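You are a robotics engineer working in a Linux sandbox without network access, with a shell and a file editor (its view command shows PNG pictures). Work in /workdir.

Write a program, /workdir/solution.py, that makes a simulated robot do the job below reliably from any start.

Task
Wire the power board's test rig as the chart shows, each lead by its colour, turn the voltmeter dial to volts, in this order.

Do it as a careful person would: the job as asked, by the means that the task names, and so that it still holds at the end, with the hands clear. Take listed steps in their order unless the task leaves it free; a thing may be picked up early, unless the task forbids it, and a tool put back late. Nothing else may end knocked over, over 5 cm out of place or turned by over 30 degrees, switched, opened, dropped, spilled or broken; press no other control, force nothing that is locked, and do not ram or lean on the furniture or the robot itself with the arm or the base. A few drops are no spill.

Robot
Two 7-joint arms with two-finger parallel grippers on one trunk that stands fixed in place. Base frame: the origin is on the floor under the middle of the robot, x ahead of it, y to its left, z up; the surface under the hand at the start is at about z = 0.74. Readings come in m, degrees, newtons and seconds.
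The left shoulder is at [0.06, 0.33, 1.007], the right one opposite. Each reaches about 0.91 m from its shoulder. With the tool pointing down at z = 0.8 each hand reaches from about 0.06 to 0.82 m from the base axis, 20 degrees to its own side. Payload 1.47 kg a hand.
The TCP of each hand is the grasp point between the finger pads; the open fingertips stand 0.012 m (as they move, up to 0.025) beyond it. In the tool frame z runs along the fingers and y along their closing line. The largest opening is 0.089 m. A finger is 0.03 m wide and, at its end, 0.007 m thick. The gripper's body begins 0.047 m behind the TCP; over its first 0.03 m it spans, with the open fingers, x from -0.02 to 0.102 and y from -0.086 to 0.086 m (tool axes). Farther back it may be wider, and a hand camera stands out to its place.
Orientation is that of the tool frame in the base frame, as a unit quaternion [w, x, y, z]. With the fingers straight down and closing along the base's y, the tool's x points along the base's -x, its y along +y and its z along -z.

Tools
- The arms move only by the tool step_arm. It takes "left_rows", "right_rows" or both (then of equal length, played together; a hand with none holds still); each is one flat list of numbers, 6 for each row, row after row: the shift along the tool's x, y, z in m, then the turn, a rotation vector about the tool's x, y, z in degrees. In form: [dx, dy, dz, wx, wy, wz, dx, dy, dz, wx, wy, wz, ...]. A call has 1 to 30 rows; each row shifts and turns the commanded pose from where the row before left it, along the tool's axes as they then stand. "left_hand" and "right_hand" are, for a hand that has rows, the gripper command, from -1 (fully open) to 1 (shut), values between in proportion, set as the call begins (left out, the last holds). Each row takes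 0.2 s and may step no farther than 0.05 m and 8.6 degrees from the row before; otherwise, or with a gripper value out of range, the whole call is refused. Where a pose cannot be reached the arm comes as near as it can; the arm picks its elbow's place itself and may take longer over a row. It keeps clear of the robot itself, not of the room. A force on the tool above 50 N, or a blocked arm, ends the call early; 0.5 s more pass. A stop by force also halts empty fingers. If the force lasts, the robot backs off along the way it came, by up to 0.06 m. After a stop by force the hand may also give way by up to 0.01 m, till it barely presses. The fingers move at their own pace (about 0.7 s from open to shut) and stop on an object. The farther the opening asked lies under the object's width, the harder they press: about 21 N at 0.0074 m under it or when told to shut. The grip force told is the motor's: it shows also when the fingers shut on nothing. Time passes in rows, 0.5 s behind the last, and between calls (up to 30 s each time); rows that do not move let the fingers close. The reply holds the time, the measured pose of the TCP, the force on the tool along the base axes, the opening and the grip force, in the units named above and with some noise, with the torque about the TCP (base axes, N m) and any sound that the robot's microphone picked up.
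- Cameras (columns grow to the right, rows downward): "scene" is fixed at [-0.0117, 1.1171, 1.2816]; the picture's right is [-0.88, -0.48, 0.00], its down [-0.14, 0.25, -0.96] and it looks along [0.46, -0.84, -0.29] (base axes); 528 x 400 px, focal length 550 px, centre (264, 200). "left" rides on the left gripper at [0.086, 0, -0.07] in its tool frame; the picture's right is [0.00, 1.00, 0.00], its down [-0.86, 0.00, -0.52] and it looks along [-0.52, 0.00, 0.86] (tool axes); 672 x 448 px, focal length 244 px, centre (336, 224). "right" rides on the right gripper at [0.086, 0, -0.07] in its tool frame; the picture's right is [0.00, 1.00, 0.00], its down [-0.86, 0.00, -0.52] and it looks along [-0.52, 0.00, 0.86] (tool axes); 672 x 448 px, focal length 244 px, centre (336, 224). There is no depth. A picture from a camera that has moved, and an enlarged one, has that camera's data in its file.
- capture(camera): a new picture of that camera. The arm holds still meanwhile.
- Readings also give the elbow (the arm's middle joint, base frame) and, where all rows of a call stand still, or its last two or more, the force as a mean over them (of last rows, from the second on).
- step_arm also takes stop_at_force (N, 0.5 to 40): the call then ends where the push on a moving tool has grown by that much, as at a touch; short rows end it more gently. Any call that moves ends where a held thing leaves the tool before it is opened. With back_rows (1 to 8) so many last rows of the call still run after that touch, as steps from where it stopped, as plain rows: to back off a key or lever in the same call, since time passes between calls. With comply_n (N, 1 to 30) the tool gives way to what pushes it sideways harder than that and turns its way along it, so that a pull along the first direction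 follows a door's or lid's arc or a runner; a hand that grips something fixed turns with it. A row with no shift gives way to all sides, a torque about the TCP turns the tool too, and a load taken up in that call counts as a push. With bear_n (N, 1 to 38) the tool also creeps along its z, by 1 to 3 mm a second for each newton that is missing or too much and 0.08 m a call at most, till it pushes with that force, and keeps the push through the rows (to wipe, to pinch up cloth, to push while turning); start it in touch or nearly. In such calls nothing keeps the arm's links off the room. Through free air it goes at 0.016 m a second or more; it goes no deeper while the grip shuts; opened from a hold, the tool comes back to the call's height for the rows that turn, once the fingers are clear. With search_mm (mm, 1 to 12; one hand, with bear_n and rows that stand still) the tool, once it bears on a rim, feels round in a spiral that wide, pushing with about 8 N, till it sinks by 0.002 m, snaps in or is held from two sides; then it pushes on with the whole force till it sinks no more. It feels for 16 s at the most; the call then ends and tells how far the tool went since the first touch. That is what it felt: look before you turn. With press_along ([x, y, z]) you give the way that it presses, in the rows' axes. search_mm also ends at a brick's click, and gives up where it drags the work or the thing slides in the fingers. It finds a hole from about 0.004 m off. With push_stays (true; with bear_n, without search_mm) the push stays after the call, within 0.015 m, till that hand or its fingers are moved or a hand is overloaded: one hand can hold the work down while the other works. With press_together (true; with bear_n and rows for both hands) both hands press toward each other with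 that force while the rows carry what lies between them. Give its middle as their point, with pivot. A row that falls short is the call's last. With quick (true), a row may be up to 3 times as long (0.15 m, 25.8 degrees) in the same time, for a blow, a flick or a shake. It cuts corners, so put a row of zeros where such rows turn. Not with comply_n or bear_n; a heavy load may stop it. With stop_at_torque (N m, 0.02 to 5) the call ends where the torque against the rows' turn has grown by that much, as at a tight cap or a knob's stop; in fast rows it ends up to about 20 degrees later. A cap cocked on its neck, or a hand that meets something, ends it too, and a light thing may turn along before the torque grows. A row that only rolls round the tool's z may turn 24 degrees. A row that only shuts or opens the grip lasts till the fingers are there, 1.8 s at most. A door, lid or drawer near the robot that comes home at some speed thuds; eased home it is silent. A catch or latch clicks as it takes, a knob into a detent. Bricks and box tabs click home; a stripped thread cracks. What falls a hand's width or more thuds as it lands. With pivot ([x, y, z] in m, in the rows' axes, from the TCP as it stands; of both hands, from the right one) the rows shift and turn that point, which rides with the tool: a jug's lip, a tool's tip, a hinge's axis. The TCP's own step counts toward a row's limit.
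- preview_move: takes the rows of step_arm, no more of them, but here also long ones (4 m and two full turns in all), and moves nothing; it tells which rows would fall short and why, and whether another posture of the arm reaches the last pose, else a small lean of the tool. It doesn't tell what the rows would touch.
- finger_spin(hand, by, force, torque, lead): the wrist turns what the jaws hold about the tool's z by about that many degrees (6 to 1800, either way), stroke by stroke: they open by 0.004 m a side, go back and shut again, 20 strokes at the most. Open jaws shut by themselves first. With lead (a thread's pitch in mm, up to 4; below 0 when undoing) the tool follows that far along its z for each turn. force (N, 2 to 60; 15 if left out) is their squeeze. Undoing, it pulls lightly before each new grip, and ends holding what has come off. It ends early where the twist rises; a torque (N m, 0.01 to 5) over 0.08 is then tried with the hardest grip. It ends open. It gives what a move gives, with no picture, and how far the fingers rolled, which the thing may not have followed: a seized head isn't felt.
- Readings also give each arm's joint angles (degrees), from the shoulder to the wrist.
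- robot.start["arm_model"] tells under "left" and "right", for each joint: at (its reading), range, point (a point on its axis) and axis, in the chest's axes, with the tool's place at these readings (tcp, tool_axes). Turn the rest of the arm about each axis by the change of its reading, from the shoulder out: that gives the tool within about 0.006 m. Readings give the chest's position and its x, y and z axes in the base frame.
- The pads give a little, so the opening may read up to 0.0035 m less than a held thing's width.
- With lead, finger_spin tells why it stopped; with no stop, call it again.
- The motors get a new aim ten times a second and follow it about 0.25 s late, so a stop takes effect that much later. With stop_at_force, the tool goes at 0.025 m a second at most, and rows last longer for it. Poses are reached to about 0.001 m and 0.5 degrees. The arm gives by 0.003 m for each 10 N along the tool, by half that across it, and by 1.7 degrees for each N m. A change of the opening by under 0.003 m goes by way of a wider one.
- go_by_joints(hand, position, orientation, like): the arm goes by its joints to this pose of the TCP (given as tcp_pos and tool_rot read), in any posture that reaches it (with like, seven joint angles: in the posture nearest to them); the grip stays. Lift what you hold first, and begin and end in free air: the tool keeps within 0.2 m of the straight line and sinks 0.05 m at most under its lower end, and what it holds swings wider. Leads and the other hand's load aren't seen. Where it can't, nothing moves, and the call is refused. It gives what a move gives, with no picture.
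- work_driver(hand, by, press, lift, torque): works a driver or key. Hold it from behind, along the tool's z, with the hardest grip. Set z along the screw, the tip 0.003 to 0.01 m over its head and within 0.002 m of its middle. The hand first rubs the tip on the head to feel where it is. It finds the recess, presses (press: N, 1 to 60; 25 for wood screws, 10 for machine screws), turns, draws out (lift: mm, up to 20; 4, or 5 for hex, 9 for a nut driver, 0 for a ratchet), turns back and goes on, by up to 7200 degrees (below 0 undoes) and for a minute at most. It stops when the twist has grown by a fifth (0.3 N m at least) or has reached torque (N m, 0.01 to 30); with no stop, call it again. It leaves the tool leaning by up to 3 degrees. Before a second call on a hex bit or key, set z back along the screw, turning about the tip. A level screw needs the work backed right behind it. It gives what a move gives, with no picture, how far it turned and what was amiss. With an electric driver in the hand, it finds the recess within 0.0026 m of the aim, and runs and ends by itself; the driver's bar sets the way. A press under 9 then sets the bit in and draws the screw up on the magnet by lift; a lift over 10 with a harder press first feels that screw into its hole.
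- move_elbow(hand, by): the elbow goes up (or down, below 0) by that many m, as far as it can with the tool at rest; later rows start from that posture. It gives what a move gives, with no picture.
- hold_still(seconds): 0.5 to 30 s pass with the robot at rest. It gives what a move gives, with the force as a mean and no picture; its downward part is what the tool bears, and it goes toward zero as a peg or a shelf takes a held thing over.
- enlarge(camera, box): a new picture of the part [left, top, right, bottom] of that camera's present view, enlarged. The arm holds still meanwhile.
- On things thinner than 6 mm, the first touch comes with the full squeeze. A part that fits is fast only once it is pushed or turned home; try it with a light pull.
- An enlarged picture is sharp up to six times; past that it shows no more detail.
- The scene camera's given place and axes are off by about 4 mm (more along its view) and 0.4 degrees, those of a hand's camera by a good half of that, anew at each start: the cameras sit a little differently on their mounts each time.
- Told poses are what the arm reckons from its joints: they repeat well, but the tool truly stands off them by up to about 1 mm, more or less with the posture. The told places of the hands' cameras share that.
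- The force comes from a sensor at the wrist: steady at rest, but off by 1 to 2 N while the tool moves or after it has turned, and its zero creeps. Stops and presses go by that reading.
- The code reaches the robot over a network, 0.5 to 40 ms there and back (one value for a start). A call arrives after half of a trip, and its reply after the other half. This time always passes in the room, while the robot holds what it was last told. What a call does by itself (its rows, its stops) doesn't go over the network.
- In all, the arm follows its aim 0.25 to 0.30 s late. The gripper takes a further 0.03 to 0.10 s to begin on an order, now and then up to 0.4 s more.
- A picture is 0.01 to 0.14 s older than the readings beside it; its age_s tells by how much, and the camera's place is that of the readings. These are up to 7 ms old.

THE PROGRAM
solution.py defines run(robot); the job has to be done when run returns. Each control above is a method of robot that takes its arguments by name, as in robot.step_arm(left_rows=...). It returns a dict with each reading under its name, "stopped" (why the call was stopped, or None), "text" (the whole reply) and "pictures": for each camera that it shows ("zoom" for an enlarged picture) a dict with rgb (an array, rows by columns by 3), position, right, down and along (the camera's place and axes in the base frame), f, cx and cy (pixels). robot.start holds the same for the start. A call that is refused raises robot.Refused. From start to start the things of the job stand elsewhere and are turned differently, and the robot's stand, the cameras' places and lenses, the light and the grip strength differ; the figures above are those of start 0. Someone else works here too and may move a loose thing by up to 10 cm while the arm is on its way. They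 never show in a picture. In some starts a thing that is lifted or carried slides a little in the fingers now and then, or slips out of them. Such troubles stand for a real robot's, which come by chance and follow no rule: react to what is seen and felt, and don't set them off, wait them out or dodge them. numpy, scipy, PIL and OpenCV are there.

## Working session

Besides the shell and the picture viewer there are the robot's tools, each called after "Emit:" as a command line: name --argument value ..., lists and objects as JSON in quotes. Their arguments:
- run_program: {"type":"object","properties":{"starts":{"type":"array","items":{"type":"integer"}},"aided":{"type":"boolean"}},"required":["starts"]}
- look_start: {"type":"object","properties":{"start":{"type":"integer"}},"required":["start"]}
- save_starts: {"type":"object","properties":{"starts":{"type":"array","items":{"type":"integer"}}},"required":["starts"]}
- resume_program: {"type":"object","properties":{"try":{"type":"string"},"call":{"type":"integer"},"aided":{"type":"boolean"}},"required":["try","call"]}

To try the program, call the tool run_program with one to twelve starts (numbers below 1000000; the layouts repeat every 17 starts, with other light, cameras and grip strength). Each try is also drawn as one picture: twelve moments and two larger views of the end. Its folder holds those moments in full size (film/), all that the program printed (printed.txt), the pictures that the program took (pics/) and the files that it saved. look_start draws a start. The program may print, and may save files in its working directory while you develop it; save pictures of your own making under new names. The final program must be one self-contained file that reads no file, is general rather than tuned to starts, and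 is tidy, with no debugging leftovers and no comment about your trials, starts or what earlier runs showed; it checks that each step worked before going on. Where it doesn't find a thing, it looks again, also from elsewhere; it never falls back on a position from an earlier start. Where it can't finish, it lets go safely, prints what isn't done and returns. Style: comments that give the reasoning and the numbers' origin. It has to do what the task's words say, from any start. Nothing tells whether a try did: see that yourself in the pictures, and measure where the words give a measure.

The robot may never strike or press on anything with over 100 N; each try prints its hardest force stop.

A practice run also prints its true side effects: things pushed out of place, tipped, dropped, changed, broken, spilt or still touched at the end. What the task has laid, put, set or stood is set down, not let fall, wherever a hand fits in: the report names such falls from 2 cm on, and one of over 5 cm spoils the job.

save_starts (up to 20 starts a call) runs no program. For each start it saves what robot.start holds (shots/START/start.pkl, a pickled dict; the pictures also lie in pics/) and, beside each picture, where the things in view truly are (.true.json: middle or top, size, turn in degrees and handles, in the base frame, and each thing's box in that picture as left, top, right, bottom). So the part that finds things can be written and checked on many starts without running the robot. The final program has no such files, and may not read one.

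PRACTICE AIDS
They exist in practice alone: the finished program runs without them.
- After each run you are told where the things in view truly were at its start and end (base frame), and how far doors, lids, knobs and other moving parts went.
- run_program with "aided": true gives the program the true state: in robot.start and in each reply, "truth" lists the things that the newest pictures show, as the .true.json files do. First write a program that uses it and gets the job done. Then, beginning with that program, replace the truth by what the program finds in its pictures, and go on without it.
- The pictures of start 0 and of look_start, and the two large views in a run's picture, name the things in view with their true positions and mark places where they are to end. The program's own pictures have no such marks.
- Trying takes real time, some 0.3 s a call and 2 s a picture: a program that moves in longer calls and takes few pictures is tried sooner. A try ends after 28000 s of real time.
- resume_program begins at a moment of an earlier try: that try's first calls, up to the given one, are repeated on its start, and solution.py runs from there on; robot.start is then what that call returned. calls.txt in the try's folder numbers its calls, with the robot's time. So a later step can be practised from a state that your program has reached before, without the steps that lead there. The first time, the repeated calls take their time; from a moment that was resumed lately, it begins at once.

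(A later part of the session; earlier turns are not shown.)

```bash
cd /workdir && ls && ls src dev && wc -l src/*.py && cat src/05_debug.py src/10_geometry.py
```

```text
dev
pics
runs
shots
solution.py
src
start0
dev:
base.py
build.sh
cal7.pkl
close.py
exp1.py
fit.py
geo.py
lay.py
lib.py
mont.py
seq.py
short.sed
sum.py
t1.py
t10.py
t11.py
t12.py
t13.py
t14.py
t15.py
t16.py
t17.py
t18.py
t19.py
t2.py
t20.py
t21.py
t3.py
t4.py
t5.py
t6.py
t7.py
t8.py
t9.py

src:
05_debug.py
10_geometry.py
20_calibrate.py
30_rig.py
40_read.py
45_dial.py
50_leads.py
55_grips.py
60_plan.py
70_body.py
80_job.py
   21 src/05_debug.py
  115 src/10_geometry.py
   51 src/20_calibrate.py
   82 src/30_rig.py
  122 src/40_read.py
   62 src/45_dial.py
  248 src/50_leads.py
  143 src/55_grips.py
  188 src/60_plan.py
  141 src/70_body.py
  341 src/80_job.py
 1514 total
import pickle as _pk, re as _re  #DBG
_LOG, _N = [], [0, 0]  #DBG
def note(*a):  #DBG
    if not _LOG: _LOG.append(open("log.txt", "w"))  #DBG
    print(*a, file=_LOG[0], flush=True)  #DBG
def _plain(v):  #DBG
    if isinstance(v, View): return {"VIEW": (v.rgb, v.position, v.axes, v.lens)}  #DBG
    if isinstance(v, Lead): return {"LEAD": (v.colour, v.chain, v.homes, v.found)}  #DBG
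    if isinstance(v, dict): return {k: _plain(x) for k, x in v.items()}  #DBG
    if isinstance(v, (list, tuple)): return type(v)(_plain(x) for x in v)  #DBG
    return v  #DBG
def keep(name, **things):  #DBG
    _N[0] += 1; note("keep", f"k{_N[0]:03d}_{name}")  #DBG
    _pk.dump(_plain(things), open(f"k{_N[0]:03d}_{name}.pkl", "wb"))  #DBG
def trace(body, control, arguments, reply):  #DBG
    extra = [l for l in reply["text"].split("\n") if not l.startswith(("time", "left_", "right_", "chest", "stops so", "left joints", "right joints"))]  #DBG
    extra = _re.sub(r"the force on the tool |\(the readings are from after the stop\)|\((left|right) hand\)", "", " ".join(extra))[:170]  #DBG
    for h in HANDS:  #DBG
        if h + "_rows" in arguments or arguments.get("hand") == h:  #DBG
            p, R = body.pose(h)  #DBG
            note(f"  {reply['time']:.1f} {h[0]} {np.round((p - [0, 0, 0.74]) * 1000, 1)} yaw {yaw_of(-R[:, 0]):.0f} F{reply[h + '_contact_force']} o{reply[h + '_opening'] * 1000:.1f} j7 {reply[h + '_joint angles'][6]:.0f}", extra)  #DBG
import dataclasses
import itertools
from collections import Counter
from dataclasses import dataclass
from functools import lru_cache

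import cv2
import numpy as np
from scipy import ndimage, optimize
from scipy.spatial import cKDTree
from scipy.spatial.transform import Rotation

HANDS = ("left", "right")
SIDE = {"left": 1, "right": -1}
X, Y, Z = np.eye(3)


class Trouble(Exception):
    """A step that the job depends on can't be done."""


# ---------------------------------------------------------------- geometry

def turn(axis, degrees):
    return Rotation.from_rotvec(np.radians(degrees) * axis).as_matrix()


def tool_axes(yaw=0.0, lean=0.0):
    """Fingers down with the camera behind them, tips leaning ahead by lean, all turned by yaw."""
    return turn(Z, yaw) @ turn(Y, -lean) @ np.diag([-1.0, 1.0, -1.0])


def heading(yaw):
    return np.stack([np.cos(np.radians(yaw)), np.sin(np.radians(yaw))], -1)


def yaw_of(vector):
    return np.degrees(np.arctan2(vector[..., 1], vector[..., 0]))


def wrap(degrees):
    return (degrees + 180.0) % 360.0 - 180.0


def unit(vector):
    return vector / (np.linalg.norm(vector, axis=-1, keepdims=True) + 1e-12)


def local(points, origin, yaw):
    """Table points as (along, across) of a line through origin."""
    c, s = heading(yaw)
    return (points - origin) @ np.array([[c, -s], [s, c]])


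def corners(xs, ys, zs):
    return np.array(list(itertools.product(xs, ys, zs)))


@dataclass
class View:
    """A picture with its pinhole camera; the rows of axes are its right, down and along."""
    rgb: np.ndarray
    position: np.ndarray
    axes: np.ndarray
    lens: np.ndarray

    @classmethod
    def of(cls, picture):
        # The told centre counts from the picture's corner, array indices from a pixel's middle.
        f, cx, cy = picture["f"], picture["cx"] - 0.5, picture["cy"] - 0.5
        axes = Rotation.from_matrix([picture[k] for k in ("right", "down", "along")]).as_matrix()
        return cls(np.asarray(picture["rgb"]), np.array(picture["position"], float), axes,
                   np.array([[f, 0, cx], [0, f, cy], [0, 0, 1.0]]))

    def remounted(self, error):
        """With the mount's error put right: a shift (m) and a turn (rad) in the camera's axes."""
        axes = Rotation.from_rotvec(error[3:]).as_matrix().T @ self.axes
        return View(self.rgb, self.position + error[:3] @ self.axes, axes, self.lens)

    def within(self, origin, axes):
        """The same view in a frame that has this origin and these axes (as columns)."""
        return View(self.rgb, (self.position - origin) @ axes, self.axes @ axes, self.lens)

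    def project(self, points):
        seen = (np.asarray(points) - self.position) @ (self.lens @ self.axes).T
        return seen[..., :2] / seen[..., 2:]

    def onto_level(self, points, z):
        """Where the lines of sight through these points meet the height z."""
        rays = points - self.position
        return self.position + rays * ((z - self.position[2]) / rays[..., 2])[..., None]

    def flatten(self, origin, across, down, size):
        """The picture laid on a plane, with a mask of what it covers.

        origin is the first pixel's place, across and down are one pixel's steps."""
        warp = self.lens @ self.axes @ np.column_stack([across, down, origin - self.position])
        flat = cv2.warpPerspective(self.rgb.astype(np.float32), warp, size, borderMode=cv2.BORDER_REPLICATE,
                                   flags=cv2.INTER_CUBIC | cv2.WARP_INVERSE_MAP)
        seen = cv2.warpPerspective(np.ones(self.rgb.shape[:2], np.uint8), warp, size,
                                   flags=cv2.INTER_NEAREST | cv2.WARP_INVERSE_MAP)
        columns, rows = np.arange(size[0]), np.arange(size[1])[:, None]
        ahead = warp[2, 0] * columns + warp[2, 1] * rows + warp[2, 2] > 0
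        return np.maximum(flat, 0.0), (seen > 0) & ahead


def peaks(score, least, apart):
    """Local maxima as (column, row, score), refined by a parabola to a part of a pixel."""
    top = (score == cv2.dilate(score, np.ones((apart, apart), np.uint8))) & (score > least)
    found = []
    for row, column in np.argwhere(top[1:-1, 1:-1]) + 1:
        lines = score[row, column - 1:column + 2], score[row - 1:row + 2, column]
        du, dv = ((a - c) / (2 * (a - 2 * b + c) - 1e-9) for a, b, c in lines)
        found.append((column + du, row + dv, score[row, column]))
    return found
```

```bash
cd /workdir && cat src/50_leads.py
```

```text
# ---------------------------------------------------------------- the leads on the table
# A lead is a chain of nodes from pin tip to pin tip: 15 mm of pin, 30 of body (12 mm thick) and
# 10 of sleeve at each end, and 0.42 m of 4 mm cable between.

LINK, NODES = 0.01, 54
BODY, CABLE = 3, 6      # the nodes at the body's middle and where the bare cable begins
RADII = np.r_[0.002, 0.004, 0.006, 0.006, 0.006, 0.004, [0.002] * (NODES - 12), 0.004, 0.006, 0.006, 0.006, 0.004, 0.002]
BARE, UNSEEN = -1, -2   # labels of the map beside the indices of COLOURS
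MAP_CORNER, MAP_PIXEL, MAP_SIZE = np.array([0.0, 0.65]), 0.001, (1300, 480)


def map_pixels(points):
    """(row, column) of table points."""
    return (MAP_CORNER - points) / MAP_PIXEL


def map_places(pixels):
    return MAP_CORNER - pixels * MAP_PIXEL


def sample(image, points, order=1):
    return ndimage.map_coordinates(image, np.moveaxis(map_pixels(points), -1, 0), order=order, mode="nearest")


def resampled(line, count):
    run = np.r_[0, np.cumsum(np.linalg.norm(np.diff(line, axis=0), axis=1))]
    return np.column_stack([np.interp(np.linspace(0, run[-1], count), run, axis) for axis in line.T])


class TableMap:
    """The table from above: which lead shows at each pixel, and from where that was seen."""

    def __init__(self, views, height):
        self.height, self.level = height, height + 0.004      # between a cable's middle and a plug's
        self.labels = np.full(MAP_SIZE[::-1], UNSEEN, np.int8)
        self.eyes = np.zeros(MAP_SIZE[::-1] + (3,), np.float32) + Z * 9
        self.places = map_places(np.moveaxis(np.indices(self.labels.shape), 0, -1))
        self.near, self.right, self.left = self.find_edges(views)
        self.on_table, self.views, self.greys = self.inside(self.places, 0.002), views, []
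        for view in views:
            self.add(view)

    def flatten(self, view):
        return view.flatten(np.r_[MAP_CORNER, self.level], -Y * MAP_PIXEL, -X * MAP_PIXEL, MAP_SIZE)

    def inside(self, points, margin):
        x, y = points[..., 0], points[..., 1]
        return (x > self.near + margin) & (x < -0.003) & (y > self.right + margin) & (y < self.left - margin)

    def find_edges(self, views):
        """The table ends where its colour, taken from before the sockets, gives out."""
        middle = np.abs(self.places - [-0.14, 0.0]) < [0.11, 0.3]
        alike, seen = np.zeros((2,) + self.labels.shape, bool)
        for flat, covered in map(self.flatten, views):
            ratio = (flat + 1) / np.median(flat[covered & middle.all(-1)], 0)
            light = ratio.mean(2)
            alike |= covered & (np.ptp(ratio, axis=2) < 0.3 * light) & (light > 0.6) & (light < 1.6)
            seen |= covered

        def last(axis, start, step):
            within = seen & middle[..., axis]
            share = (alike & within).sum(axis) / (within.sum(axis) + 1e-9)
            off = np.convolve(share[start::step] < 0.75, np.ones(15), "valid") == 15    # wider than any plug
            return start + step * (off.argmax() if off.any() else len(off))

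        rows, columns = np.round(map_pixels(np.array([-0.2, 0.0]))).astype(int)
        return (MAP_CORNER[0] - last(1, rows, 1) * MAP_PIXEL,
                MAP_CORNER[1] - last(0, columns + 300, 1) * MAP_PIXEL, MAP_CORNER[1] - last(0, columns - 300, -1) * MAP_PIXEL)

    def add(self, view, round_about=None):
        """Take over this view wherever it saw the table from nearer by than the map has it.

        Of a close view only 0.055 m round its aim is taken: farther out the hand's own fingers show."""
        flat, seen = self.flatten(view)
        seen &= self.on_table
        if round_about is not None:
            seen &= np.linalg.norm(self.places - round_about, axis=2) < 0.055
        if not seen.any():
            return
        grey = np.median(flat[seen], 0)
        self.greys.append(grey)
        light = np.where(seen, (flat / grey).mean(2), 1.0)
        # The table's own shading: a median over 60 mm passes over cables and plugs.
        shade = cv2.medianBlur(np.clip(light[::2, ::2] * 128, 1, 255).astype(np.uint8), 31) / np.float32(128)
        ratio = flat / (grey * cv2.resize(shade, MAP_SIZE)[..., None])
        labels = colour_of(ratio, 0.6)      # black has 0.4 of the table's brightness
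        # A black plug's top may shine up to 0.8 between its dark flanks.
        flanked = cv2.morphologyEx(ratio.max(2), cv2.MORPH_OPEN, np.ones((9, 9), np.uint8)) < 0.55
        labels[flanked & (ratio.max(2) < 0.85) & (labels == BARE)] = COLOURS.index("black")
        for index in range(len(COLOURS)):
            # Specks, scratches and the shadow along a cable are thinner than a cable.
            mine = (labels == index).astype(np.uint8)
            kernel = cv2.getStructuringElement(cv2.MORPH_CROSS, (3, 3))
            labels[mine > cv2.morphologyEx(mine, cv2.MORPH_OPEN, kernel)] = BARE
        distance = np.linalg.norm(np.dstack([self.places, 0 * light + self.level]) - view.position, axis=2)
        before = np.linalg.norm(np.dstack([self.places, 0 * light + self.level]) - self.eyes, axis=2)
        better = cv2.erode(seen.astype(np.uint8), np.ones((3, 3), np.uint8)).astype(bool) & (distance < before + 0.01)
        self.labels[better], self.eyes[better] = labels[better], view.position

    def shows_plug(self, colour, socket):
        """Whether a plug of this colour stands out from the socket."""
        view, grey = min(zip(self.views, self.greys), key=lambda each: abs(each[0].position[1] - socket[1]))
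        pixels = view.project(socket + corners(np.arange(-0.03, -0.011, 0.003), (-0.003, 0, 0.003), [0.003]))
        seen = cv2.remap(view.rgb, pixels[None].astype(np.float32), None, cv2.INTER_LINEAR)
        return np.mean(colour_of(seen / grey, 0.75) == COLOURS.index(colour)) > 0.4

    def evidence(self, colour):
        """1 on this lead, 0 on the bare table, a half where it may be hidden."""
        own = np.where(self.labels == COLOURS.index(colour), 1.0, np.where(self.labels == BARE, 0.0, 0.5))
        return cv2.GaussianBlur(own.astype(np.float32), (0, 0), 0.9)

    def at_height(self, points, heights):
        """Where things that show at these places of the map are, if they are so high over the table."""
        eyes = self.eyes[tuple(np.clip(map_pixels(points), 4, np.array(self.labels.shape) - 1).astype(int).T)]
        share = (self.height + heights - self.level) / (eyes[:, 2] - self.level)
        return points + share[:, None] * (eyes[:, :2] - points) * (eyes[:, 2:] < 9)


def plug_pattern():
    """Points round a plug's body (along, across) with weights: above 0 for its colour, below for none."""
    parts = [(np.arange(-14, 15, 2), (-5, -2.5, 0, 2.5, 5), 1.0), (np.arange(-12, 13, 3), (-8.5, 8.5), -0.45),
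             ((19, 21), (-5, -3.5, 3.5, 5), -0.2), ((34, 37, 40), (-1.5, 0, 1.5), -0.15),
             ((-20, -23, -26), (-6, 6), -0.15), (np.arange(-35, -16, 3), (-1, 0, 1), 0.4)]
    points = [list(itertools.product(along, across)) for along, across, _ in parts]
    weights = np.concatenate([np.full(len(p), part[2] / len(p)) for p, part in zip(points, parts)])
    return np.vstack(points) / 1000, weights, len(points[0])


def find_plugs(table, colour, wired):
    """The loose plugs of this colour, beside those in the sockets wired, as (middle of the body, yaw of the pin)."""
    own = (table.labels == COLOURS.index(colour)).astype(np.float32)
    pixels = np.argwhere(own)
    raised = table.at_height(map_places(pixels), np.full(len(pixels), SOCKET_HEIGHT))
    for socket in wired:
        own[tuple(pixels[(np.abs(raised - socket[:2]) < [0.04, 0.009]).all(1)].T)] = 0
    evidence, (pattern, weights, in_body) = table.evidence(colour), plug_pattern()

    def spots(poses):
        along = heading(poses[:, 2])[:, None]
        return poses[:, None, :2] + pattern[:, :1] * along + pattern[:, 1:] * along[..., ::-1] * [-1, 1]

    def best_of(poses):
        return poses[(sample(evidence, spots(poses)) @ weights).argmax()]

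    plugs = []
    while len(plugs) + len(wired) < 2:
        thick = map_places(np.argwhere(cv2.GaussianBlur(own, (0, 0), 4.0)[::2, ::2] > 0.5) * 2)[:1500]
        if not len(thick):
            break
        pose = best_of(np.array([(*point, yaw) for point in thick for yaw in range(-180, 180, 10)]))
        for shift, angle in ((0.001, 3.0), (0.0003, 1.0)):
            pose = best_of(pose + np.array(list(itertools.product(range(-3, 4), repeat=3))) * [shift, shift, angle])
        body = spots(pose[None])[0, :in_body]
        if sample(evidence, body).mean() < 0.72 or sample(own, body).mean() < 0.5:
            break
        # Its flanks show at the height of its axis; its front, seen from behind, at that of its top.
        axis, top = table.at_height(np.tile(pose[:2], (2, 1)), np.array([0.006, 0.012]))
        plugs.append((axis + min(0.0, (top - axis) @ heading(pose[2])) * heading(pose[2]), wrap(pose[2])))
        # What this plug explains is no evidence for the next, and no evidence against one that touches it.
        taken = (np.abs(local(table.places, pose[:2], pose[2])) < [0.019, 0.0065]).all(-1)
        own[taken], evidence[taken] = 0.0, 0.2
    return plugs


def follow_cable(gain, start, yaw, steps):
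    """A beam search along a cable in 5 mm steps; yields the paths, their last yaws and their scores."""
    bends = np.array([-26, -16, -8, -3, 0, 3, 8, 16, 26])
    paths, yaws, scores = np.array([[start]]), np.array([yaw]), np.zeros(1)
    for step in range(steps):
        parent = np.repeat(np.arange(len(paths)), len(bends))
        yaws = (yaws[:, None] + bends).ravel()
        tips = paths[parent, -1] + 0.005 * heading(yaws)
        scores = (scores[:, None] - (bends / 60) ** 2).ravel() + sample(gain, tips)
        order = np.argsort(-scores)
        cells = np.round(np.column_stack([tips / 0.004, wrap(yaws) / 25])).astype(int) @ [10 ** 6, 10 ** 3, 1]
        best = order[np.sort(np.unique(cells[order], return_index=True)[1])[:300]]
        paths = np.concatenate([paths[parent[best]], tips[best, None]], 1)
        yaws, scores = yaws[best], scores[best]
        if step > 8:    # running along its own track explains nothing new
            scores -= 0.35 * (np.abs(paths[:, :-7] - paths[:, -1:]).max(2).min(1) < 0.003)
        yield paths, yaws, scores


def trace_cable(evidence, starts):
    """The likeliest way of a cable from the (place, yaw) of one or both of its ends."""
    gain = np.minimum(cv2.GaussianBlur(evidence, (0, 0), 1.2), 0.85) - 0.55
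    if len(starts) == 1:
        paths, _, scores = max(follow_cable(gain, *starts[0], 92), key=lambda beam: beam[2].max())
        return paths[scores.argmax()]
    # From both ends to a meeting near the middle, which also bridges a loop that hangs over the edge.
    best, best_score = None, -np.inf
    halves = (list(follow_cable(gain, *start, 46))[35:] for start in starts)
    for (a, yaws_a, scores_a), (b, yaws_b, scores_b) in zip(*halves):
        gap = np.linalg.norm(a[:, None, -1] - b[None, :, -1], axis=2)
        scores = scores_a[:, None] + scores_b - 150 * gap - (wrap(yaws_a[:, None] - yaws_b - 180) / 90) ** 2
        i, j = np.unravel_index(scores.argmax(), scores.shape)
        if scores[i, j] > best_score:
            best, best_score = np.vstack([a[i, :-1], b[j, -2::-1]]), scores[i, j]
    return best


def hanging(nodes):
    """Height over the table of the nodes that follow a plug in its socket: the cable is down after 0.11 m."""
    return 0.002 + 0.04 * (1 + np.cos(np.pi * np.clip((nodes - CABLE + 0.5) * LINK / 0.11, 0, 1))) / 2


@dataclass
class Lead:
    colour: str
    chain: np.ndarray
    homes: tuple     # for each end the socket that it is in, or None
    found: tuple     # for each end whether its plug was made out

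    def flipped(self):
        return Lead(self.colour, self.chain[::-1], self.homes[::-1], self.found[::-1])

    def heights(self):
        nodes = np.arange(NODES)
        return np.max([RADII] + [hanging(n) for n, home in zip((nodes, nodes[::-1]), self.homes) if home is not None], 0)


def find_lead(table, colour, homes, sockets):
    """The lead of this colour, of which the sockets in homes already hold plugs; or None."""
    evidence = table.evidence(colour)
    own = table.places[table.labels == COLOURS.index(colour)]
    ends = [(sockets[home, :2] - [0.015, 0], 0.0) for home in homes] + find_plugs(table, colour, sockets[list(homes)])
    if not ends or not len(own):
        return None
    homes = (*homes, None, None)[:2]
    shown = []      # where each end's cable shows in the map: a raised one seems nearer to the boxes
    for (middle, yaw), home in zip(ends, homes):
        sleeve = middle - 0.028 * heading(yaw)
        if home is not None:
            sleeve = own[np.linalg.norm(table.at_height(own, np.full(len(own), SOCKET_HEIGHT)) - sleeve, axis=1).argmin()]
        shown.append((sleeve, yaw + 180))
    cable = trace_cable(evidence, shown)
    if len(cable) < 8:
        return None
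    found = (True, len(ends) == 2)
    if len(ends) < 2:
        ends.append((cable[-3], yaw_of(cable[-1] - cable[-6])))
        cable = cable[:-6]
    plugs = [middle + LINK * (BODY - np.arange(CABLE))[:, None] * heading(yaw) for middle, yaw in ends]
    lead = Lead(colour, np.vstack([plugs[0], resampled(cable, NODES - 2 * CABLE), plugs[1][::-1]]), homes, found)
    lead.chain[CABLE:-CABLE] = table.at_height(lead.chain[CABLE:-CABLE], lead.heights()[CABLE:-CABLE])
    return lead
```

```bash
cd /workdir && cat src/55_grips.py src/60_plan.py
```

```text
# ---------------------------------------------------------------- where a hand can grip

PINCH = 0.019            # from the TCP to a lying plug's axis, with the fingertips on the table
FINGER_HALF_WIDTH, FINGER_THICKNESS = 0.015, 0.0087      # the latter with its pad
LEAN = 6.0               # for plugging in: it keeps the gripper's body off the lamp's bulb
REACH = 0.70             # from the shoulder to the wrist, seen from above, with the fingers down
PLUG_NODES = (BODY + 0.6, BODY + 1.2)    # fingers here don't stand out before the body
# Corners of the hand (ahead of, beside and over the pinch): fingers, knuckles, body, block, camera.
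HAND_OUTLINE = np.array([[0.015, 0.025, 0], [-0.015, 0.025, 0], [0.015, 0.063, 0.06], [-0.015, 0.063, 0.06],
                         [0.038, 0.056, 0.066], [-0.038, 0.056, 0.066], [0.06, 0.04, 0.104], [-0.11, 0.035, 0.075]])


def hand_pose(place, height, yaw, lean):
    """The TCP's pose that puts the pinch at this place and height."""
    axes = tool_axes(yaw, lean)
    return np.r_[place, height] - PINCH * axes[:, 2], axes


def farthest(yaw, lean):
    """The x up to which the pinch may go. The boxes are up to 0.1 m high; the bulb stands 0.025 m back."""
    ahead, beside, over = HAND_OUTLINE.T
    facing = heading(np.asarray(yaw)[..., None])
    out = (ahead - over * np.sin(np.radians(lean))) * facing[..., 0] + beside * np.abs(facing[..., 1])
    return (np.where(over < 0.1, -0.004, 0.018) - out).min(-1)


def wound(hand, yaw):
    """The yaw as the wrist winds to it: outward it goes more than half a turn, inward little."""
    return SIDE[hand] * ((SIDE[hand] * yaw + 120) % 360 - 120)


def at_nodes(values, nodes):
    """Values along a chain (last but one axis), also between its nodes."""
    whole = np.clip(np.floor(nodes).astype(int), 0, NODES - 2)
    part = np.asarray(nodes - whole)[..., None]
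    return values[..., whole, :] * (1 - part) + values[..., whole + 1, :] * part


def facing_at(chains, node):
    """Place of a node, and the yaw from there toward the chain's first pin."""
    return at_nodes(chains, node), yaw_of(at_nodes(chains, node - 1.2) - at_nodes(chains, node + 0.8))


FINE = np.arange(0, NODES - 0.9, 0.5)


def outline(lead, chains=None):
    """A lead as (x, y, radius) every 5 mm; where it hangs, its place is less sure and the fingers are thicker."""
    radii = RADII + 0.003 * (lead.heights() > 0.01)
    chains = lead.chain if chains is None else chains
    return at_nodes(np.concatenate([chains, 0 * chains[..., :1] + radii[:, None]], -1), FINE)


def gaps(place, yaw, opening, things):
    """How far each (x, y, radius) stays from the fingers and the space between them."""
    to, facing = things[..., :2] - place[..., None, :], heading(yaw)[..., None, :]
    along = np.abs((to * facing).sum(-1)) - FINGER_HALF_WIDTH
    across = np.abs((to * facing[..., ::-1] * [-1, 1]).sum(-1)) - opening / 2 - FINGER_THICKNESS
    inside = np.minimum(np.maximum(along, across), 0)
    return np.hypot(np.maximum(along, 0), np.maximum(across, 0)) + inside - things[..., 2]


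def doubt(margin, spread):
    """The chance that a margin, known to about this spread, is in truth used up."""
    return 0.5 - 0.5 * np.tanh(margin / spread)


@dataclass
class Grip:
    lead: Lead
    node: float
    hand: str
    place: np.ndarray
    yaw: float
    lean: float
    opening: float
    risk: float

    @property
    def thickness(self):
        return 2 * np.interp(self.node, np.arange(NODES), RADII)

    def way_to(self, place, yaw, count=8):
        """(x, y, yaw) along a straight way that gives way to the boxes where the hand turns near them."""
        way = np.linspace([*self.place, self.yaw], [*place, yaw], count + 1)[1:]
        way[:, 0] = np.minimum(way[:, 0], farthest(way[:, 2], self.lean))
        return way

    def before(self, socket, gap):
        """The pinch's place with the pin's tip this far before the socket."""
        return socket[:2] - [self.node * LINK + gap, 0]

    def way_to_socket(self, socket):
        """Back and along at x = -0.1, where the wired cables are well down, then up to the socket."""
        back = np.array([min(self.place[0], -0.1), self.place[1], self.yaw])
        along = dataclasses.replace(self, place=back[:2]).way_to([-0.1, socket[1]], 0.0)
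        return np.vstack([back, along, [*self.before(socket, 0.02), 0.0]])


# ---------------------------------------------------------------- how a lead follows the hand

BENDING_LENGTH = 0.1     # over which the cable bends against its own friction
PLUG_FRICTION = 5.0      # of a body's node, in those of a cable's node
SET_SHARE = 0.9          # of a bend that the cable has taken on for good
AIR = 0.6


def drag(grip, ways, lift, let_go):
    """The lead's chain after the hand has gone each of these ways: a rod sliding with dry friction.

    The unknowns are the links' angles and the held node's place, so the rod can't stretch. In each stage
    it moves so that friction's work and the bending energy are least together (reweighted least squares)."""
    lead, node, nodes = grip.lead, int(round(grip.node)), np.arange(NODES)
    links = np.diff(lead.chain, axis=0)
    lengths, first = np.linalg.norm(links, axis=1)[:, None], np.r_[lead.chain[node], np.unwrap(np.radians(yaw_of(links)))]
    spans = np.column_stack([np.ones((NODES, 2)), (nodes[:-1] < nodes[:, None]) * 1.0 - (nodes[:-1] < node)])
    joints, rigid = np.diff(np.eye(NODES + 1)[2:], axis=0), RADII[1:-1] > 0.003
    stiffness = np.where(rigid, 300, 1) * BENDING_LENGTH ** 3 / LINK ** 2
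    bending, at_rest = (joints.T * stiffness) @ joints, (joints @ first * np.where(rigid, 1, SET_SHARE) * stiffness) @ joints
    wired = (nodes < CABLE) & (lead.homes[0] is not None) | (nodes[::-1] < CABLE) & (lead.homes[1] is not None)
    ways = np.concatenate([np.zeros((len(ways), 1, 3)), ways - [*grip.place, grip.yaw]], 1)
    ways = np.stack([ways[:, :-1] + share * np.diff(ways, axis=1) for share in (0.5, 1.0)], 2).reshape(len(ways), -1, 3)
    state, chains = np.tile(first, (len(ways), 1)), np.tile(lead.chain, (len(ways), 1, 1))
    for stage in range(ways.shape[1] + 3 * let_go):
        holding, moved = stage < ways.shape[1], ways[:, min(stage, ways.shape[1] - 1)]
        held = holding * np.r_[1e9, 1e9, 1e3 * np.isin(nodes[:-1], (node - 1, node))]
        aim = first + np.column_stack([moved[:, :2], np.radians(moved[:, [2] * (NODES - 1)])])
        in_air = holding & (np.abs(nodes - node) * LINK < AIR * np.sqrt(lift)) | (lead.heights() > 0.007)
        friction = np.where(in_air, 0.03, np.where(RADII > 0.005, PLUG_FRICTION, 1.0))
        before, slips = np.where(wired[:, None], lead.chain, chains), np.full(chains.shape[:2], 0.005)
        for _ in range(5):
            steps = heading(np.degrees(state[:, 2:])) * lengths
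            sideways = np.concatenate([np.tile(np.eye(2), (len(ways), 1, 1)), steps[..., ::-1] * [-1, 1]], 1)
            pulls = spans.T * np.where(wired, 2e5, friction / np.maximum(slips, 0.0005))[:, None]
            slope = (pulls @ (chains - before) * sideways).sum(2) + state @ bending - at_rest + held * (state - aim)
            curvature = pulls @ spans * (sideways @ np.swapaxes(sideways, 1, 2)) + bending + np.diag(held)
            change = np.linalg.solve(curvature, slope[..., None])[..., 0]
            state = state - change / np.maximum(np.abs(change).max(1, keepdims=True) / 0.6, 1)
            chains = state[:, None, :2] + spans[:, 2:] @ (heading(np.degrees(state[:, 2:])) * lengths)
            slips = np.linalg.norm(chains - before, axis=2)
    return chains


# ---------------------------------------------------------------- what to do next

CARRY_LIFT, SHIFT_LIFT = 0.046, 0.022    # over the hanging cables; over a lying plug
SNUG = 0.017                             # the least opening that goes down round a plug


class Bench:
    """The leads as last seen, and what the hands can do with them."""

    def __init__(self, table, leads, sockets, wiring, shoulders, failures):
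        self.table, self.leads, self.sockets, self.wiring = table, leads, sockets, wiring
        self.shoulders, self.failures = shoulders, failures

    def leeway(self, hand, place, yaw, lean):
        """The margin (m; a degree counts 2 mm) to the end of the arm's reach and of its wrist's turn."""
        to = place - self.shoulders[hand]
        wrist = to - 0.28 * np.sin(np.radians(lean)) * heading(yaw)
        outward = SIDE[hand] * wound(hand, yaw)
        return np.min([REACH - np.linalg.norm(wrist, axis=-1), np.linalg.norm(wrist, axis=-1) - 0.17,
                       0.002 * (outward - SIDE[hand] * yaw_of(to) + 25), 0.002 * (200 - outward)], 0)

    def hands_for(self, *sockets):
        """The hands that reach any of these sockets; failing that, the one that comes nearest."""
        margins = {hand: max(self.leeway(hand, self.sockets[s, :2] - [0.02, 0], 0.0, LEAN) for s in sockets)
                   for hand in HANDS}
        return [hand for hand in HANDS if margins[hand] >= min(0.0, max(margins.values()))]

    def loose_ends(self, lead):
        """The lead turned so that each loose plug comes first, with the sockets that it may go to."""
        return [(turned, [socket for socket in self.wiring[lead.colour] if socket not in lead.homes])
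                for turned in (lead, lead.flipped()) if turned.homes[0] is None]

    def others(self, lead):
        return [each for each in self.leads if each.colour != lead.colour]

    def grips(self, lead, nodes, hands, lean):
        """The best grip at each of these nodes for each hand, best first. With a lean it faces the pin."""
        grips = []
        for node in nodes:
            things = np.vstack([outline(lead)[np.abs(FINE - node) > 6]] + [outline(each) for each in self.others(lead)])
            place, along = facing_at(lead.chain, node)
            skews = np.tile([0, -10, 10] if lean else [0, -10, 10, -20, 20], 1 if lean else 2)
            yaws = along + skews + 180 * (np.arange(len(skews)) >= 5)
            own = outline(lead)[np.abs(FINE - node) <= 1.5]
            openings = 2 * (np.abs((own[:, :2] - place) @ heading(yaws + 90).T) + own[:, 2:]).max(0) + 0.005
            room = gaps(place, yaws, openings[:, None], things).min(1)
            risks = doubt(room, 0.002) + 0.006 * np.abs(skews) + (place[0] > farthest(yaws, lean))
            risks += (not self.table.inside(place, 0.005)) + sum(
                weight for colour, where, weight in self.failures
                if colour == lead.colour and np.linalg.norm(where - place) < 0.02)
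            for hand in hands:
                total = risks + doubt(self.leeway(hand, place, yaws, lean) + 0.004, 0.002)
                total += 0.0003 * np.abs(wound(hand, yaws)) + 0.05 * np.linalg.norm(place - self.shoulders[hand])
                best = total.argmin()
                grips.append(Grip(lead, node, hand, place, wound(hand, yaws[best]), lean,
                                  openings[best] + np.clip(room[best], 0, 0.007), total[best]))
        return sorted(grips, key=lambda grip: grip.risk)

    def out_of_reach(self, chains, sockets, spread):
        """For the first plug of these chains: the chance that no hand can take it to a socket, and by how much."""
        place, yaw = facing_at(chains, PLUG_NODES[0])
        margin = np.max([np.minimum(self.leeway(hand, place, yaw + skew, LEAN), farthest(yaw + skew, LEAN) - place[..., 0] + 0.005)
                         for hand in self.hands_for(*sockets) for skew in (0, 10 * SIDE[hand])], 0)
        return doubt(margin, spread), np.maximum(-margin, 0)

    @staticmethod
    def covered(chains, things, spread):
        """For the first plug of these chains: the chance that these things are in the fingers' way."""
        return doubt(gaps(*facing_at(chains, PLUG_NODES[0]), SNUG, things).min(-1), spread)

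    def futures(self, lead):
        """All that may become of a lead as it is wired, and the steps (from, to, turned lead, socket) to that."""
        states, steps = [lead], []
        for number, state in enumerate(states):
            for turned, sockets in self.loose_ends(state):
                place, yaw = facing_at(turned.chain, PLUG_NODES[0])
                grip = Grip(turned, PLUG_NODES[0], "", place, yaw, LEAN, SNUG, 0.0)
                ways = [np.vstack([grip.way_to_socket(self.sockets[s]), [*grip.before(self.sockets[s], -0.015), 0]])
                        for s in sockets]
                for socket, chain in zip(sockets, drag(grip, np.array(ways), CARRY_LIFT, False)):
                    steps.append((number, len(states), turned, socket))
                    states.append(Lead(lead.colour, chain, (socket, turned.homes[1]), (True, turned.found[1])))
        return states, steps

    def next_plug(self):
        """(grip, socket) to go on with; the grip may be too risky to use as things lie.

        A wired cable covers plugs that are still loose, so the order matters. Dynamic programming
        over the states of all leads finds the order with the fewest plugs to be freed first."""
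        futures = [self.futures(lead) for lead in self.leads]
        shape = [len(states) for states, _ in futures]
        axes = np.ix_(*map(range, shape))
        value = np.where(sum(np.array([None in state.homes for state in states])[axis]
                             for (states, _), axis in zip(futures, axes)) > 0, np.inf, 0.0)
        costs = []
        for mine, (states, steps) in enumerate(futures):
            for start, end, turned, socket in steps:
                moved = min(np.linalg.norm(states[0].chain[[BODY, -1 - BODY]] - turned.chain[BODY], axis=1))
                spread = 0.002 + min(0.02, 0.3 * moved) + 0.004 * (start > 0)
                free = 1 - self.covered(turned.chain, outline(turned)[FINE > 10], spread)
                for theirs, (their_states, _) in enumerate(futures):
                    if theirs != mine:
                        free = free * np.array([1 - self.covered(turned.chain, outline(state), spread + 0.015 * (n > 0))
                                                for n, state in enumerate(their_states)])[axes[theirs]]
                far = 0.4 * np.linalg.norm(turned.chain[0] - self.sockets[socket, :2])
                cost = 1 - free * (1 - 0.6 * self.out_of_reach(turned.chain, [socket], spread)[0]) + far
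                costs.append((mine, start, end, cost, far, turned, socket))
        for _ in range(2 * len(self.leads)):
            for mine, start, end, cost, *_ in costs:
                here, there = ((slice(None),) * mine + (slice(n, n + 1),) for n in (start, end))
                value[here] = np.minimum(value[here], cost + 0.97 * value[there])
        choices = []
        for mine, start, end, cost, far, turned, socket in costs:
            if start == 0:
                grip = self.grips(turned, PLUG_NODES, self.hands_for(socket), LEAN)[0]
                grip.risk += not turned.found[0]
                now = max(np.ravel(cost)[0] - far, 0.7) if grip.risk > 0.5 else grip.risk
                choices.append((now + far + 0.97 * value[tuple(end * (np.arange(len(shape)) == mine))], grip, socket))
        note("  plan", [(g.lead.colour, s, round(g.risk, 2), round(float(v), 2)) for v, g, s in sorted(choices, key=lambda c: c[0])[:4]])  #DBG
        return min(choices, key=lambda choice: choice[0])[1:]

    def hindrance(self, mover, chains, wanted, socket):
        """How much the loose plugs are hindered if mover lies as these chains; the wanted plug counts most."""
        cost = 0.02 * (~self.table.inside(chains, 0.0) & (mover.heights() < 0.007)).sum(-1)
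        for lead in [mover] + self.others(mover):
            for turned, sockets in self.loose_ends(lead):
                chief = lead.colour == wanted.colour and np.allclose(turned.chain[0], wanted.chain[0])
                if lead is mover:
                    own = chains if turned is lead else chains[:, ::-1]
                    things = [outline(turned, own)[:, FINE > 10]] + [outline(each) for each in self.others(mover)]
                    chance, short = self.out_of_reach(own, [socket] if chief else sockets, 0.015)
                    mine = 0.7 * chance + 3 * short + sum(self.covered(own, each, 0.012) for each in things)
                    mine += 1.5 * ~self.table.inside(own[:, BODY], 0.03)
                else:
                    mine = self.covered(turned.chain, outline(mover, chains), 0.012)
                cost = cost + mine * (1.0 if chief else 0.3)
        return cost

    def shift_grips(self, mover, middle):
        """A few safe grips along a lead, as near to this node as may be."""
        nodes = [n for n in (PLUG_NODES[0], *range(CABLE + 1, NODES - CABLE - 1), NODES - 1 - PLUG_NODES[0])
                 if mover.heights()[int(n)] < 0.007 and abs(n - middle) < 26
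                 and (mover.found[0] or n > 9) and (mover.found[1] or n < NODES - 10)]
        chosen = []
        for grip in sorted(self.grips(mover, nodes, HANDS, 0.0), key=lambda g: g.risk + 0.015 * abs(g.node - middle)):
            if grip.risk < 0.5 and all(abs(grip.node - g.node) > 5 or grip.hand != g.hand for g in chosen):
                chosen.append(grip)
        return chosen[:4]

    def shift_ways(self, grip, chance):
        """Random ways for this grip that the hand can go, and the wired end of its lead allows."""
        places = grip.place + heading(chance.uniform(0, 360, 600)) * 0.03 * 14 ** chance.uniform(size=(600, 1))
        yaws = grip.yaw + chance.normal(0, 35, 600)
        if grip.node < 12 and grip.lead.homes[0] is None:      # half of them turn its plug toward the sockets
            yaws[::2] -= wrap(facing_at(grip.lead.chain, BODY)[1])
        fit = (self.leeway(grip.hand, places, yaws, 0.0) > 0.005) & np.isclose(yaws, wound(grip.hand, yaws))
        fit &= self.table.inside(places, 0.04) & (places[:, 0] < np.minimum(farthest(yaws, 0.0), -0.06))
        for home, links in zip(grip.lead.homes, (grip.node, NODES - 1 - grip.node)):
            if home is not None:
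                fit &= np.linalg.norm(places - self.sockets[home, :2] + [0.06, 0], axis=1) < 0.85 * (links - 7) * LINK
        return np.array([grip.way_to(place, yaw, 5) for place, yaw in zip(places[fit][:70], yaws[fit])])

    def next_shift(self, wanted, socket, chance):
        """(grip, way) that best frees this plug for its socket, by moving its lead or one in its way; or None."""
        options = []
        for mover in [wanted] + self.others(wanted):
            room = gaps(*facing_at(wanted.chain, PLUG_NODES[0]), SNUG, outline(mover))
            if mover is not wanted and room.min() > 0.004:
                continue
            now = self.hindrance(mover, mover.chain[None], wanted, socket)
            for grip in self.shift_grips(mover, 0 if mover is wanted else FINE[room.argmin()]):
                ways = self.shift_ways(grip, chance)
                if not len(ways):
                    continue
                chains = drag(grip, ways, SHIFT_LIFT, True)
                costs = self.hindrance(mover, chains, wanted, socket) - now + grip.risk + 0.004 * grip.node * (mover is wanted)
                costs += 0.5 * np.linalg.norm(ways[:, -1, :2] - grip.place, axis=1) + 0.0005 * np.abs(ways[:, -1, 2] - grip.yaw)
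                # A cable that lies across the lead between hand and plug would be pushed along, not passed.
                for each in self.others(mover) if mover is wanted else ():
                    near = cKDTree(outline(each)[:, :2]).query
                    if near(mover.chain[:int(grip.node)])[0].min() < 0.008:
                        costs += 0.6 * (near(np.linspace(grip.place, ways[:, -1, :2], 30))[0].min(0) < 0.01)
                options.append((costs.min(), grip, ways[costs.argmin()], chains[costs.argmin()]))
        note("  shifts", [(g.lead.colour, g.node, g.hand[0], round(g.risk, 2), round(float(v), 2)) for v, g, *_ in sorted(options, key=lambda c: c[0])[:5]])  #DBG
        self.foreseen = min(options, key=lambda option: option[0])[3] if options else None  #DBG
        return min(options, key=lambda option: option[0])[1:3] if options else None
```

```bash
cd /workdir && cat src/70_body.py
```

```text
# ---------------------------------------------------------------- the robot

WIDEST = 0.0887
POSTURE = [50, -18, -20, 105, -5, 90, -150]    # elbow up, the wrist wound so that it can turn outward


def other(hand):
    return HANDS[1 - HANDS.index(hand)]


def rotation_of(quaternion):
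    return Rotation.from_quat(np.roll(quaternion, -1)).as_matrix()


def rows_between(start, goal, step, degrees):
    """step_arm rows for a straight, evenly turning move between two (position, axes)."""
    spin = Rotation.from_matrix(start[1].T @ goal[1]).as_rotvec()
    shift = start[1].T @ (goal[0] - start[0])
    count = int(max(1, np.ceil(np.linalg.norm(shift) / step), np.ceil(np.degrees(np.linalg.norm(spin)) / degrees)))
    return [[*Rotation.from_rotvec(-spin * i / count).apply(shift / count), *np.degrees(spin / count)]
            for i in range(count)]


def rows_through(hand, poses, step, degrees):
    """Rows from pose to pose; a wide turn goes the way that the wrist can, which may be the long one."""
    rows = []
    for start, goal in zip(poses, poses[1:]):
        swing = wound(hand, yaw_of(-goal[1][:, 0])) - wound(hand, yaw_of(-start[1][:, 0]))
        stops = [((start[0] + goal[0]) / 2, turn(Z, swing / 2) @ start[1])] * int(abs(swing) > 150) + [goal]
        for a, b in zip([start] + stops, stops):
            rows += rows_between(a, b, step, degrees)
    return rows


class Body:
    """Arms and hand cameras in a working frame: first the base's, later the rig's.

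    Every move is reckoned from the measured pose, so what a stop or a sag leaves behind doesn't add up."""

    def __init__(self, robot):
        self.robot, self.readings, self.heard = robot, dict(robot.start), ""
        self.origin, self.axes = np.zeros(3), np.eye(3)
        self.finger_views = {hand: [self.in_tool(hand, robot.start["pictures"][hand])] for hand in HANDS}
        self.mounts = {}

    def call(self, control, **arguments):
        """Returns whether the call ran through without being stopped."""
        reply = getattr(self.robot, control)(**arguments)
        self.readings.update(reply)
        self.heard += reply["text"]
        trace(self, control, arguments, reply)  #DBG
        return not reply["stopped"]

    def pose(self, hand):
        return ((np.array(self.readings[hand + "_tcp_pos"]) - self.origin) @ self.axes,
                self.axes.T @ rotation_of(self.readings[hand + "_tool_rot"]))

    def opening(self, hand):
        return self.readings[hand + "_opening"]

    def from_base(self, point):
        return (np.array(point) - self.origin) @ self.axes

    def follow(self, routes, step=0.04, still=0, **options):
        """Through the poses of {hand: [(position, axes), ...]}; returns whether nothing stopped it."""
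        rows = {hand: rows_through(hand, [self.pose(hand), *route], step, 8.0) for hand, route in routes.items()}
        count = max(map(len, rows.values())) + still
        rows = {hand + "_rows": each + [[0.0] * 6] * (count - len(each)) for hand, each in rows.items()}
        return all(self.call("step_arm", **{key: np.ravel(each[i:i + 30]).tolist() for key, each in rows.items()}, **options)
                   for i in range(0, count, 30))

    def move(self, hand, position=None, axes=None, opening=None, **options):
        """A straight move; what is left out stays as it is."""
        now = self.pose(hand)
        if opening is not None:
            options[hand + "_hand"] = float(1 - 2 * opening / WIDEST)
        goal = now[0] if position is None else np.array(position, float), now[1] if axes is None else axes
        return self.follow({hand: [goal]}, **options)

    def set_fingers(self, hand, opening):
        self.call("step_arm", **{hand + "_rows": [0.0] * 6, hand + "_hand": float(1 - 2 * opening / WIDEST)})

    def shift(self, hand, by, **options):
        return self.move(hand, self.pose(hand)[0] + by, **options)

    def settle(self, hand, position, axes, **options):
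        """Move, then take out what the arm falls short by; returns whether it got within 2 mm."""
        for _ in range(3):
            if not self.move(hand, position, axes, still=2, **options):
                return False
            if np.linalg.norm(self.pose(hand)[0] - position) < 0.0008:
                break
        return np.linalg.norm(self.pose(hand)[0] - position) < 0.002

    def move_both(self, goals, **options):
        """Both hands at once through free air, to {hand: (position, axes)}."""
        return self.follow({hand: [goal] for hand, goal in goals.items()}, still=1, **options)

    def go_by_joints(self, hand, position, axes):
        quaternion = np.roll(Rotation.from_matrix(self.axes @ axes).as_quat(), 1)
        try:
            return self.call("go_by_joints", hand=hand, position=(self.origin + self.axes @ position).tolist(),
                             orientation=quaternion.tolist(), like=POSTURE)
        except self.robot.Refused:
            return self.move(hand, position, axes)

    def in_reach(self, hand, poses):
        rows = rows_through(hand, [self.pose(hand), *poses], np.inf, np.inf)
        text = self.robot.preview_move(**{hand + "_rows": np.ravel(rows).tolist()})["text"]
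        if "fall short" in text: note("preview", text[:400])  #DBG
        return "fall short" not in text

    def in_tool(self, hand, picture):
        return View.of(picture).within(np.array(self.readings[hand + "_tcp_pos"]),
                                       rotation_of(self.readings[hand + "_tool_rot"]))

    def calibrate(self):
        self.mounts = {hand: Mount(views) for hand, views in self.finger_views.items()}
        return all(mount.sure for mount in self.mounts.values())

    def glance(self, hand):
        """The whole picture as told, taken with the fingers wide open; it also serves to find the mount."""
        picture = self.robot.capture(camera=hand)["pictures"][hand]
        self.finger_views[hand].append(self.in_tool(hand, picture))
        return View.of(picture).within(self.origin, self.axes)

    def enlarge(self, hand, points):
        """A picture as told that these points just fit in, as far as the camera's field allows."""
        position, axes = self.pose(hand)
        camera = self.mounts[hand].camera()
        pixels, size = camera.project((np.array(points) - position) @ axes), np.array(camera.rgb.shape[::-1])
        low, high = np.clip(pixels.min(0), 0, size), np.clip(pixels.max(0), 0, size)
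        span = size * np.clip(((high - low) / size).max(), 1 / 6, 1)     # the picture's shape; sharp to six times
        corner = np.clip((low + high - span) / 2, 0, size - span)
        box = np.round(np.r_[corner, corner + span]).astype(int).tolist()
        return View.of(self.robot.enlarge(camera=hand, box=box)["pictures"]["zoom"]).within(self.origin, self.axes)

    def look(self, hand, points):
        return self.enlarge(hand, points).remounted(self.mounts[hand].error)
```

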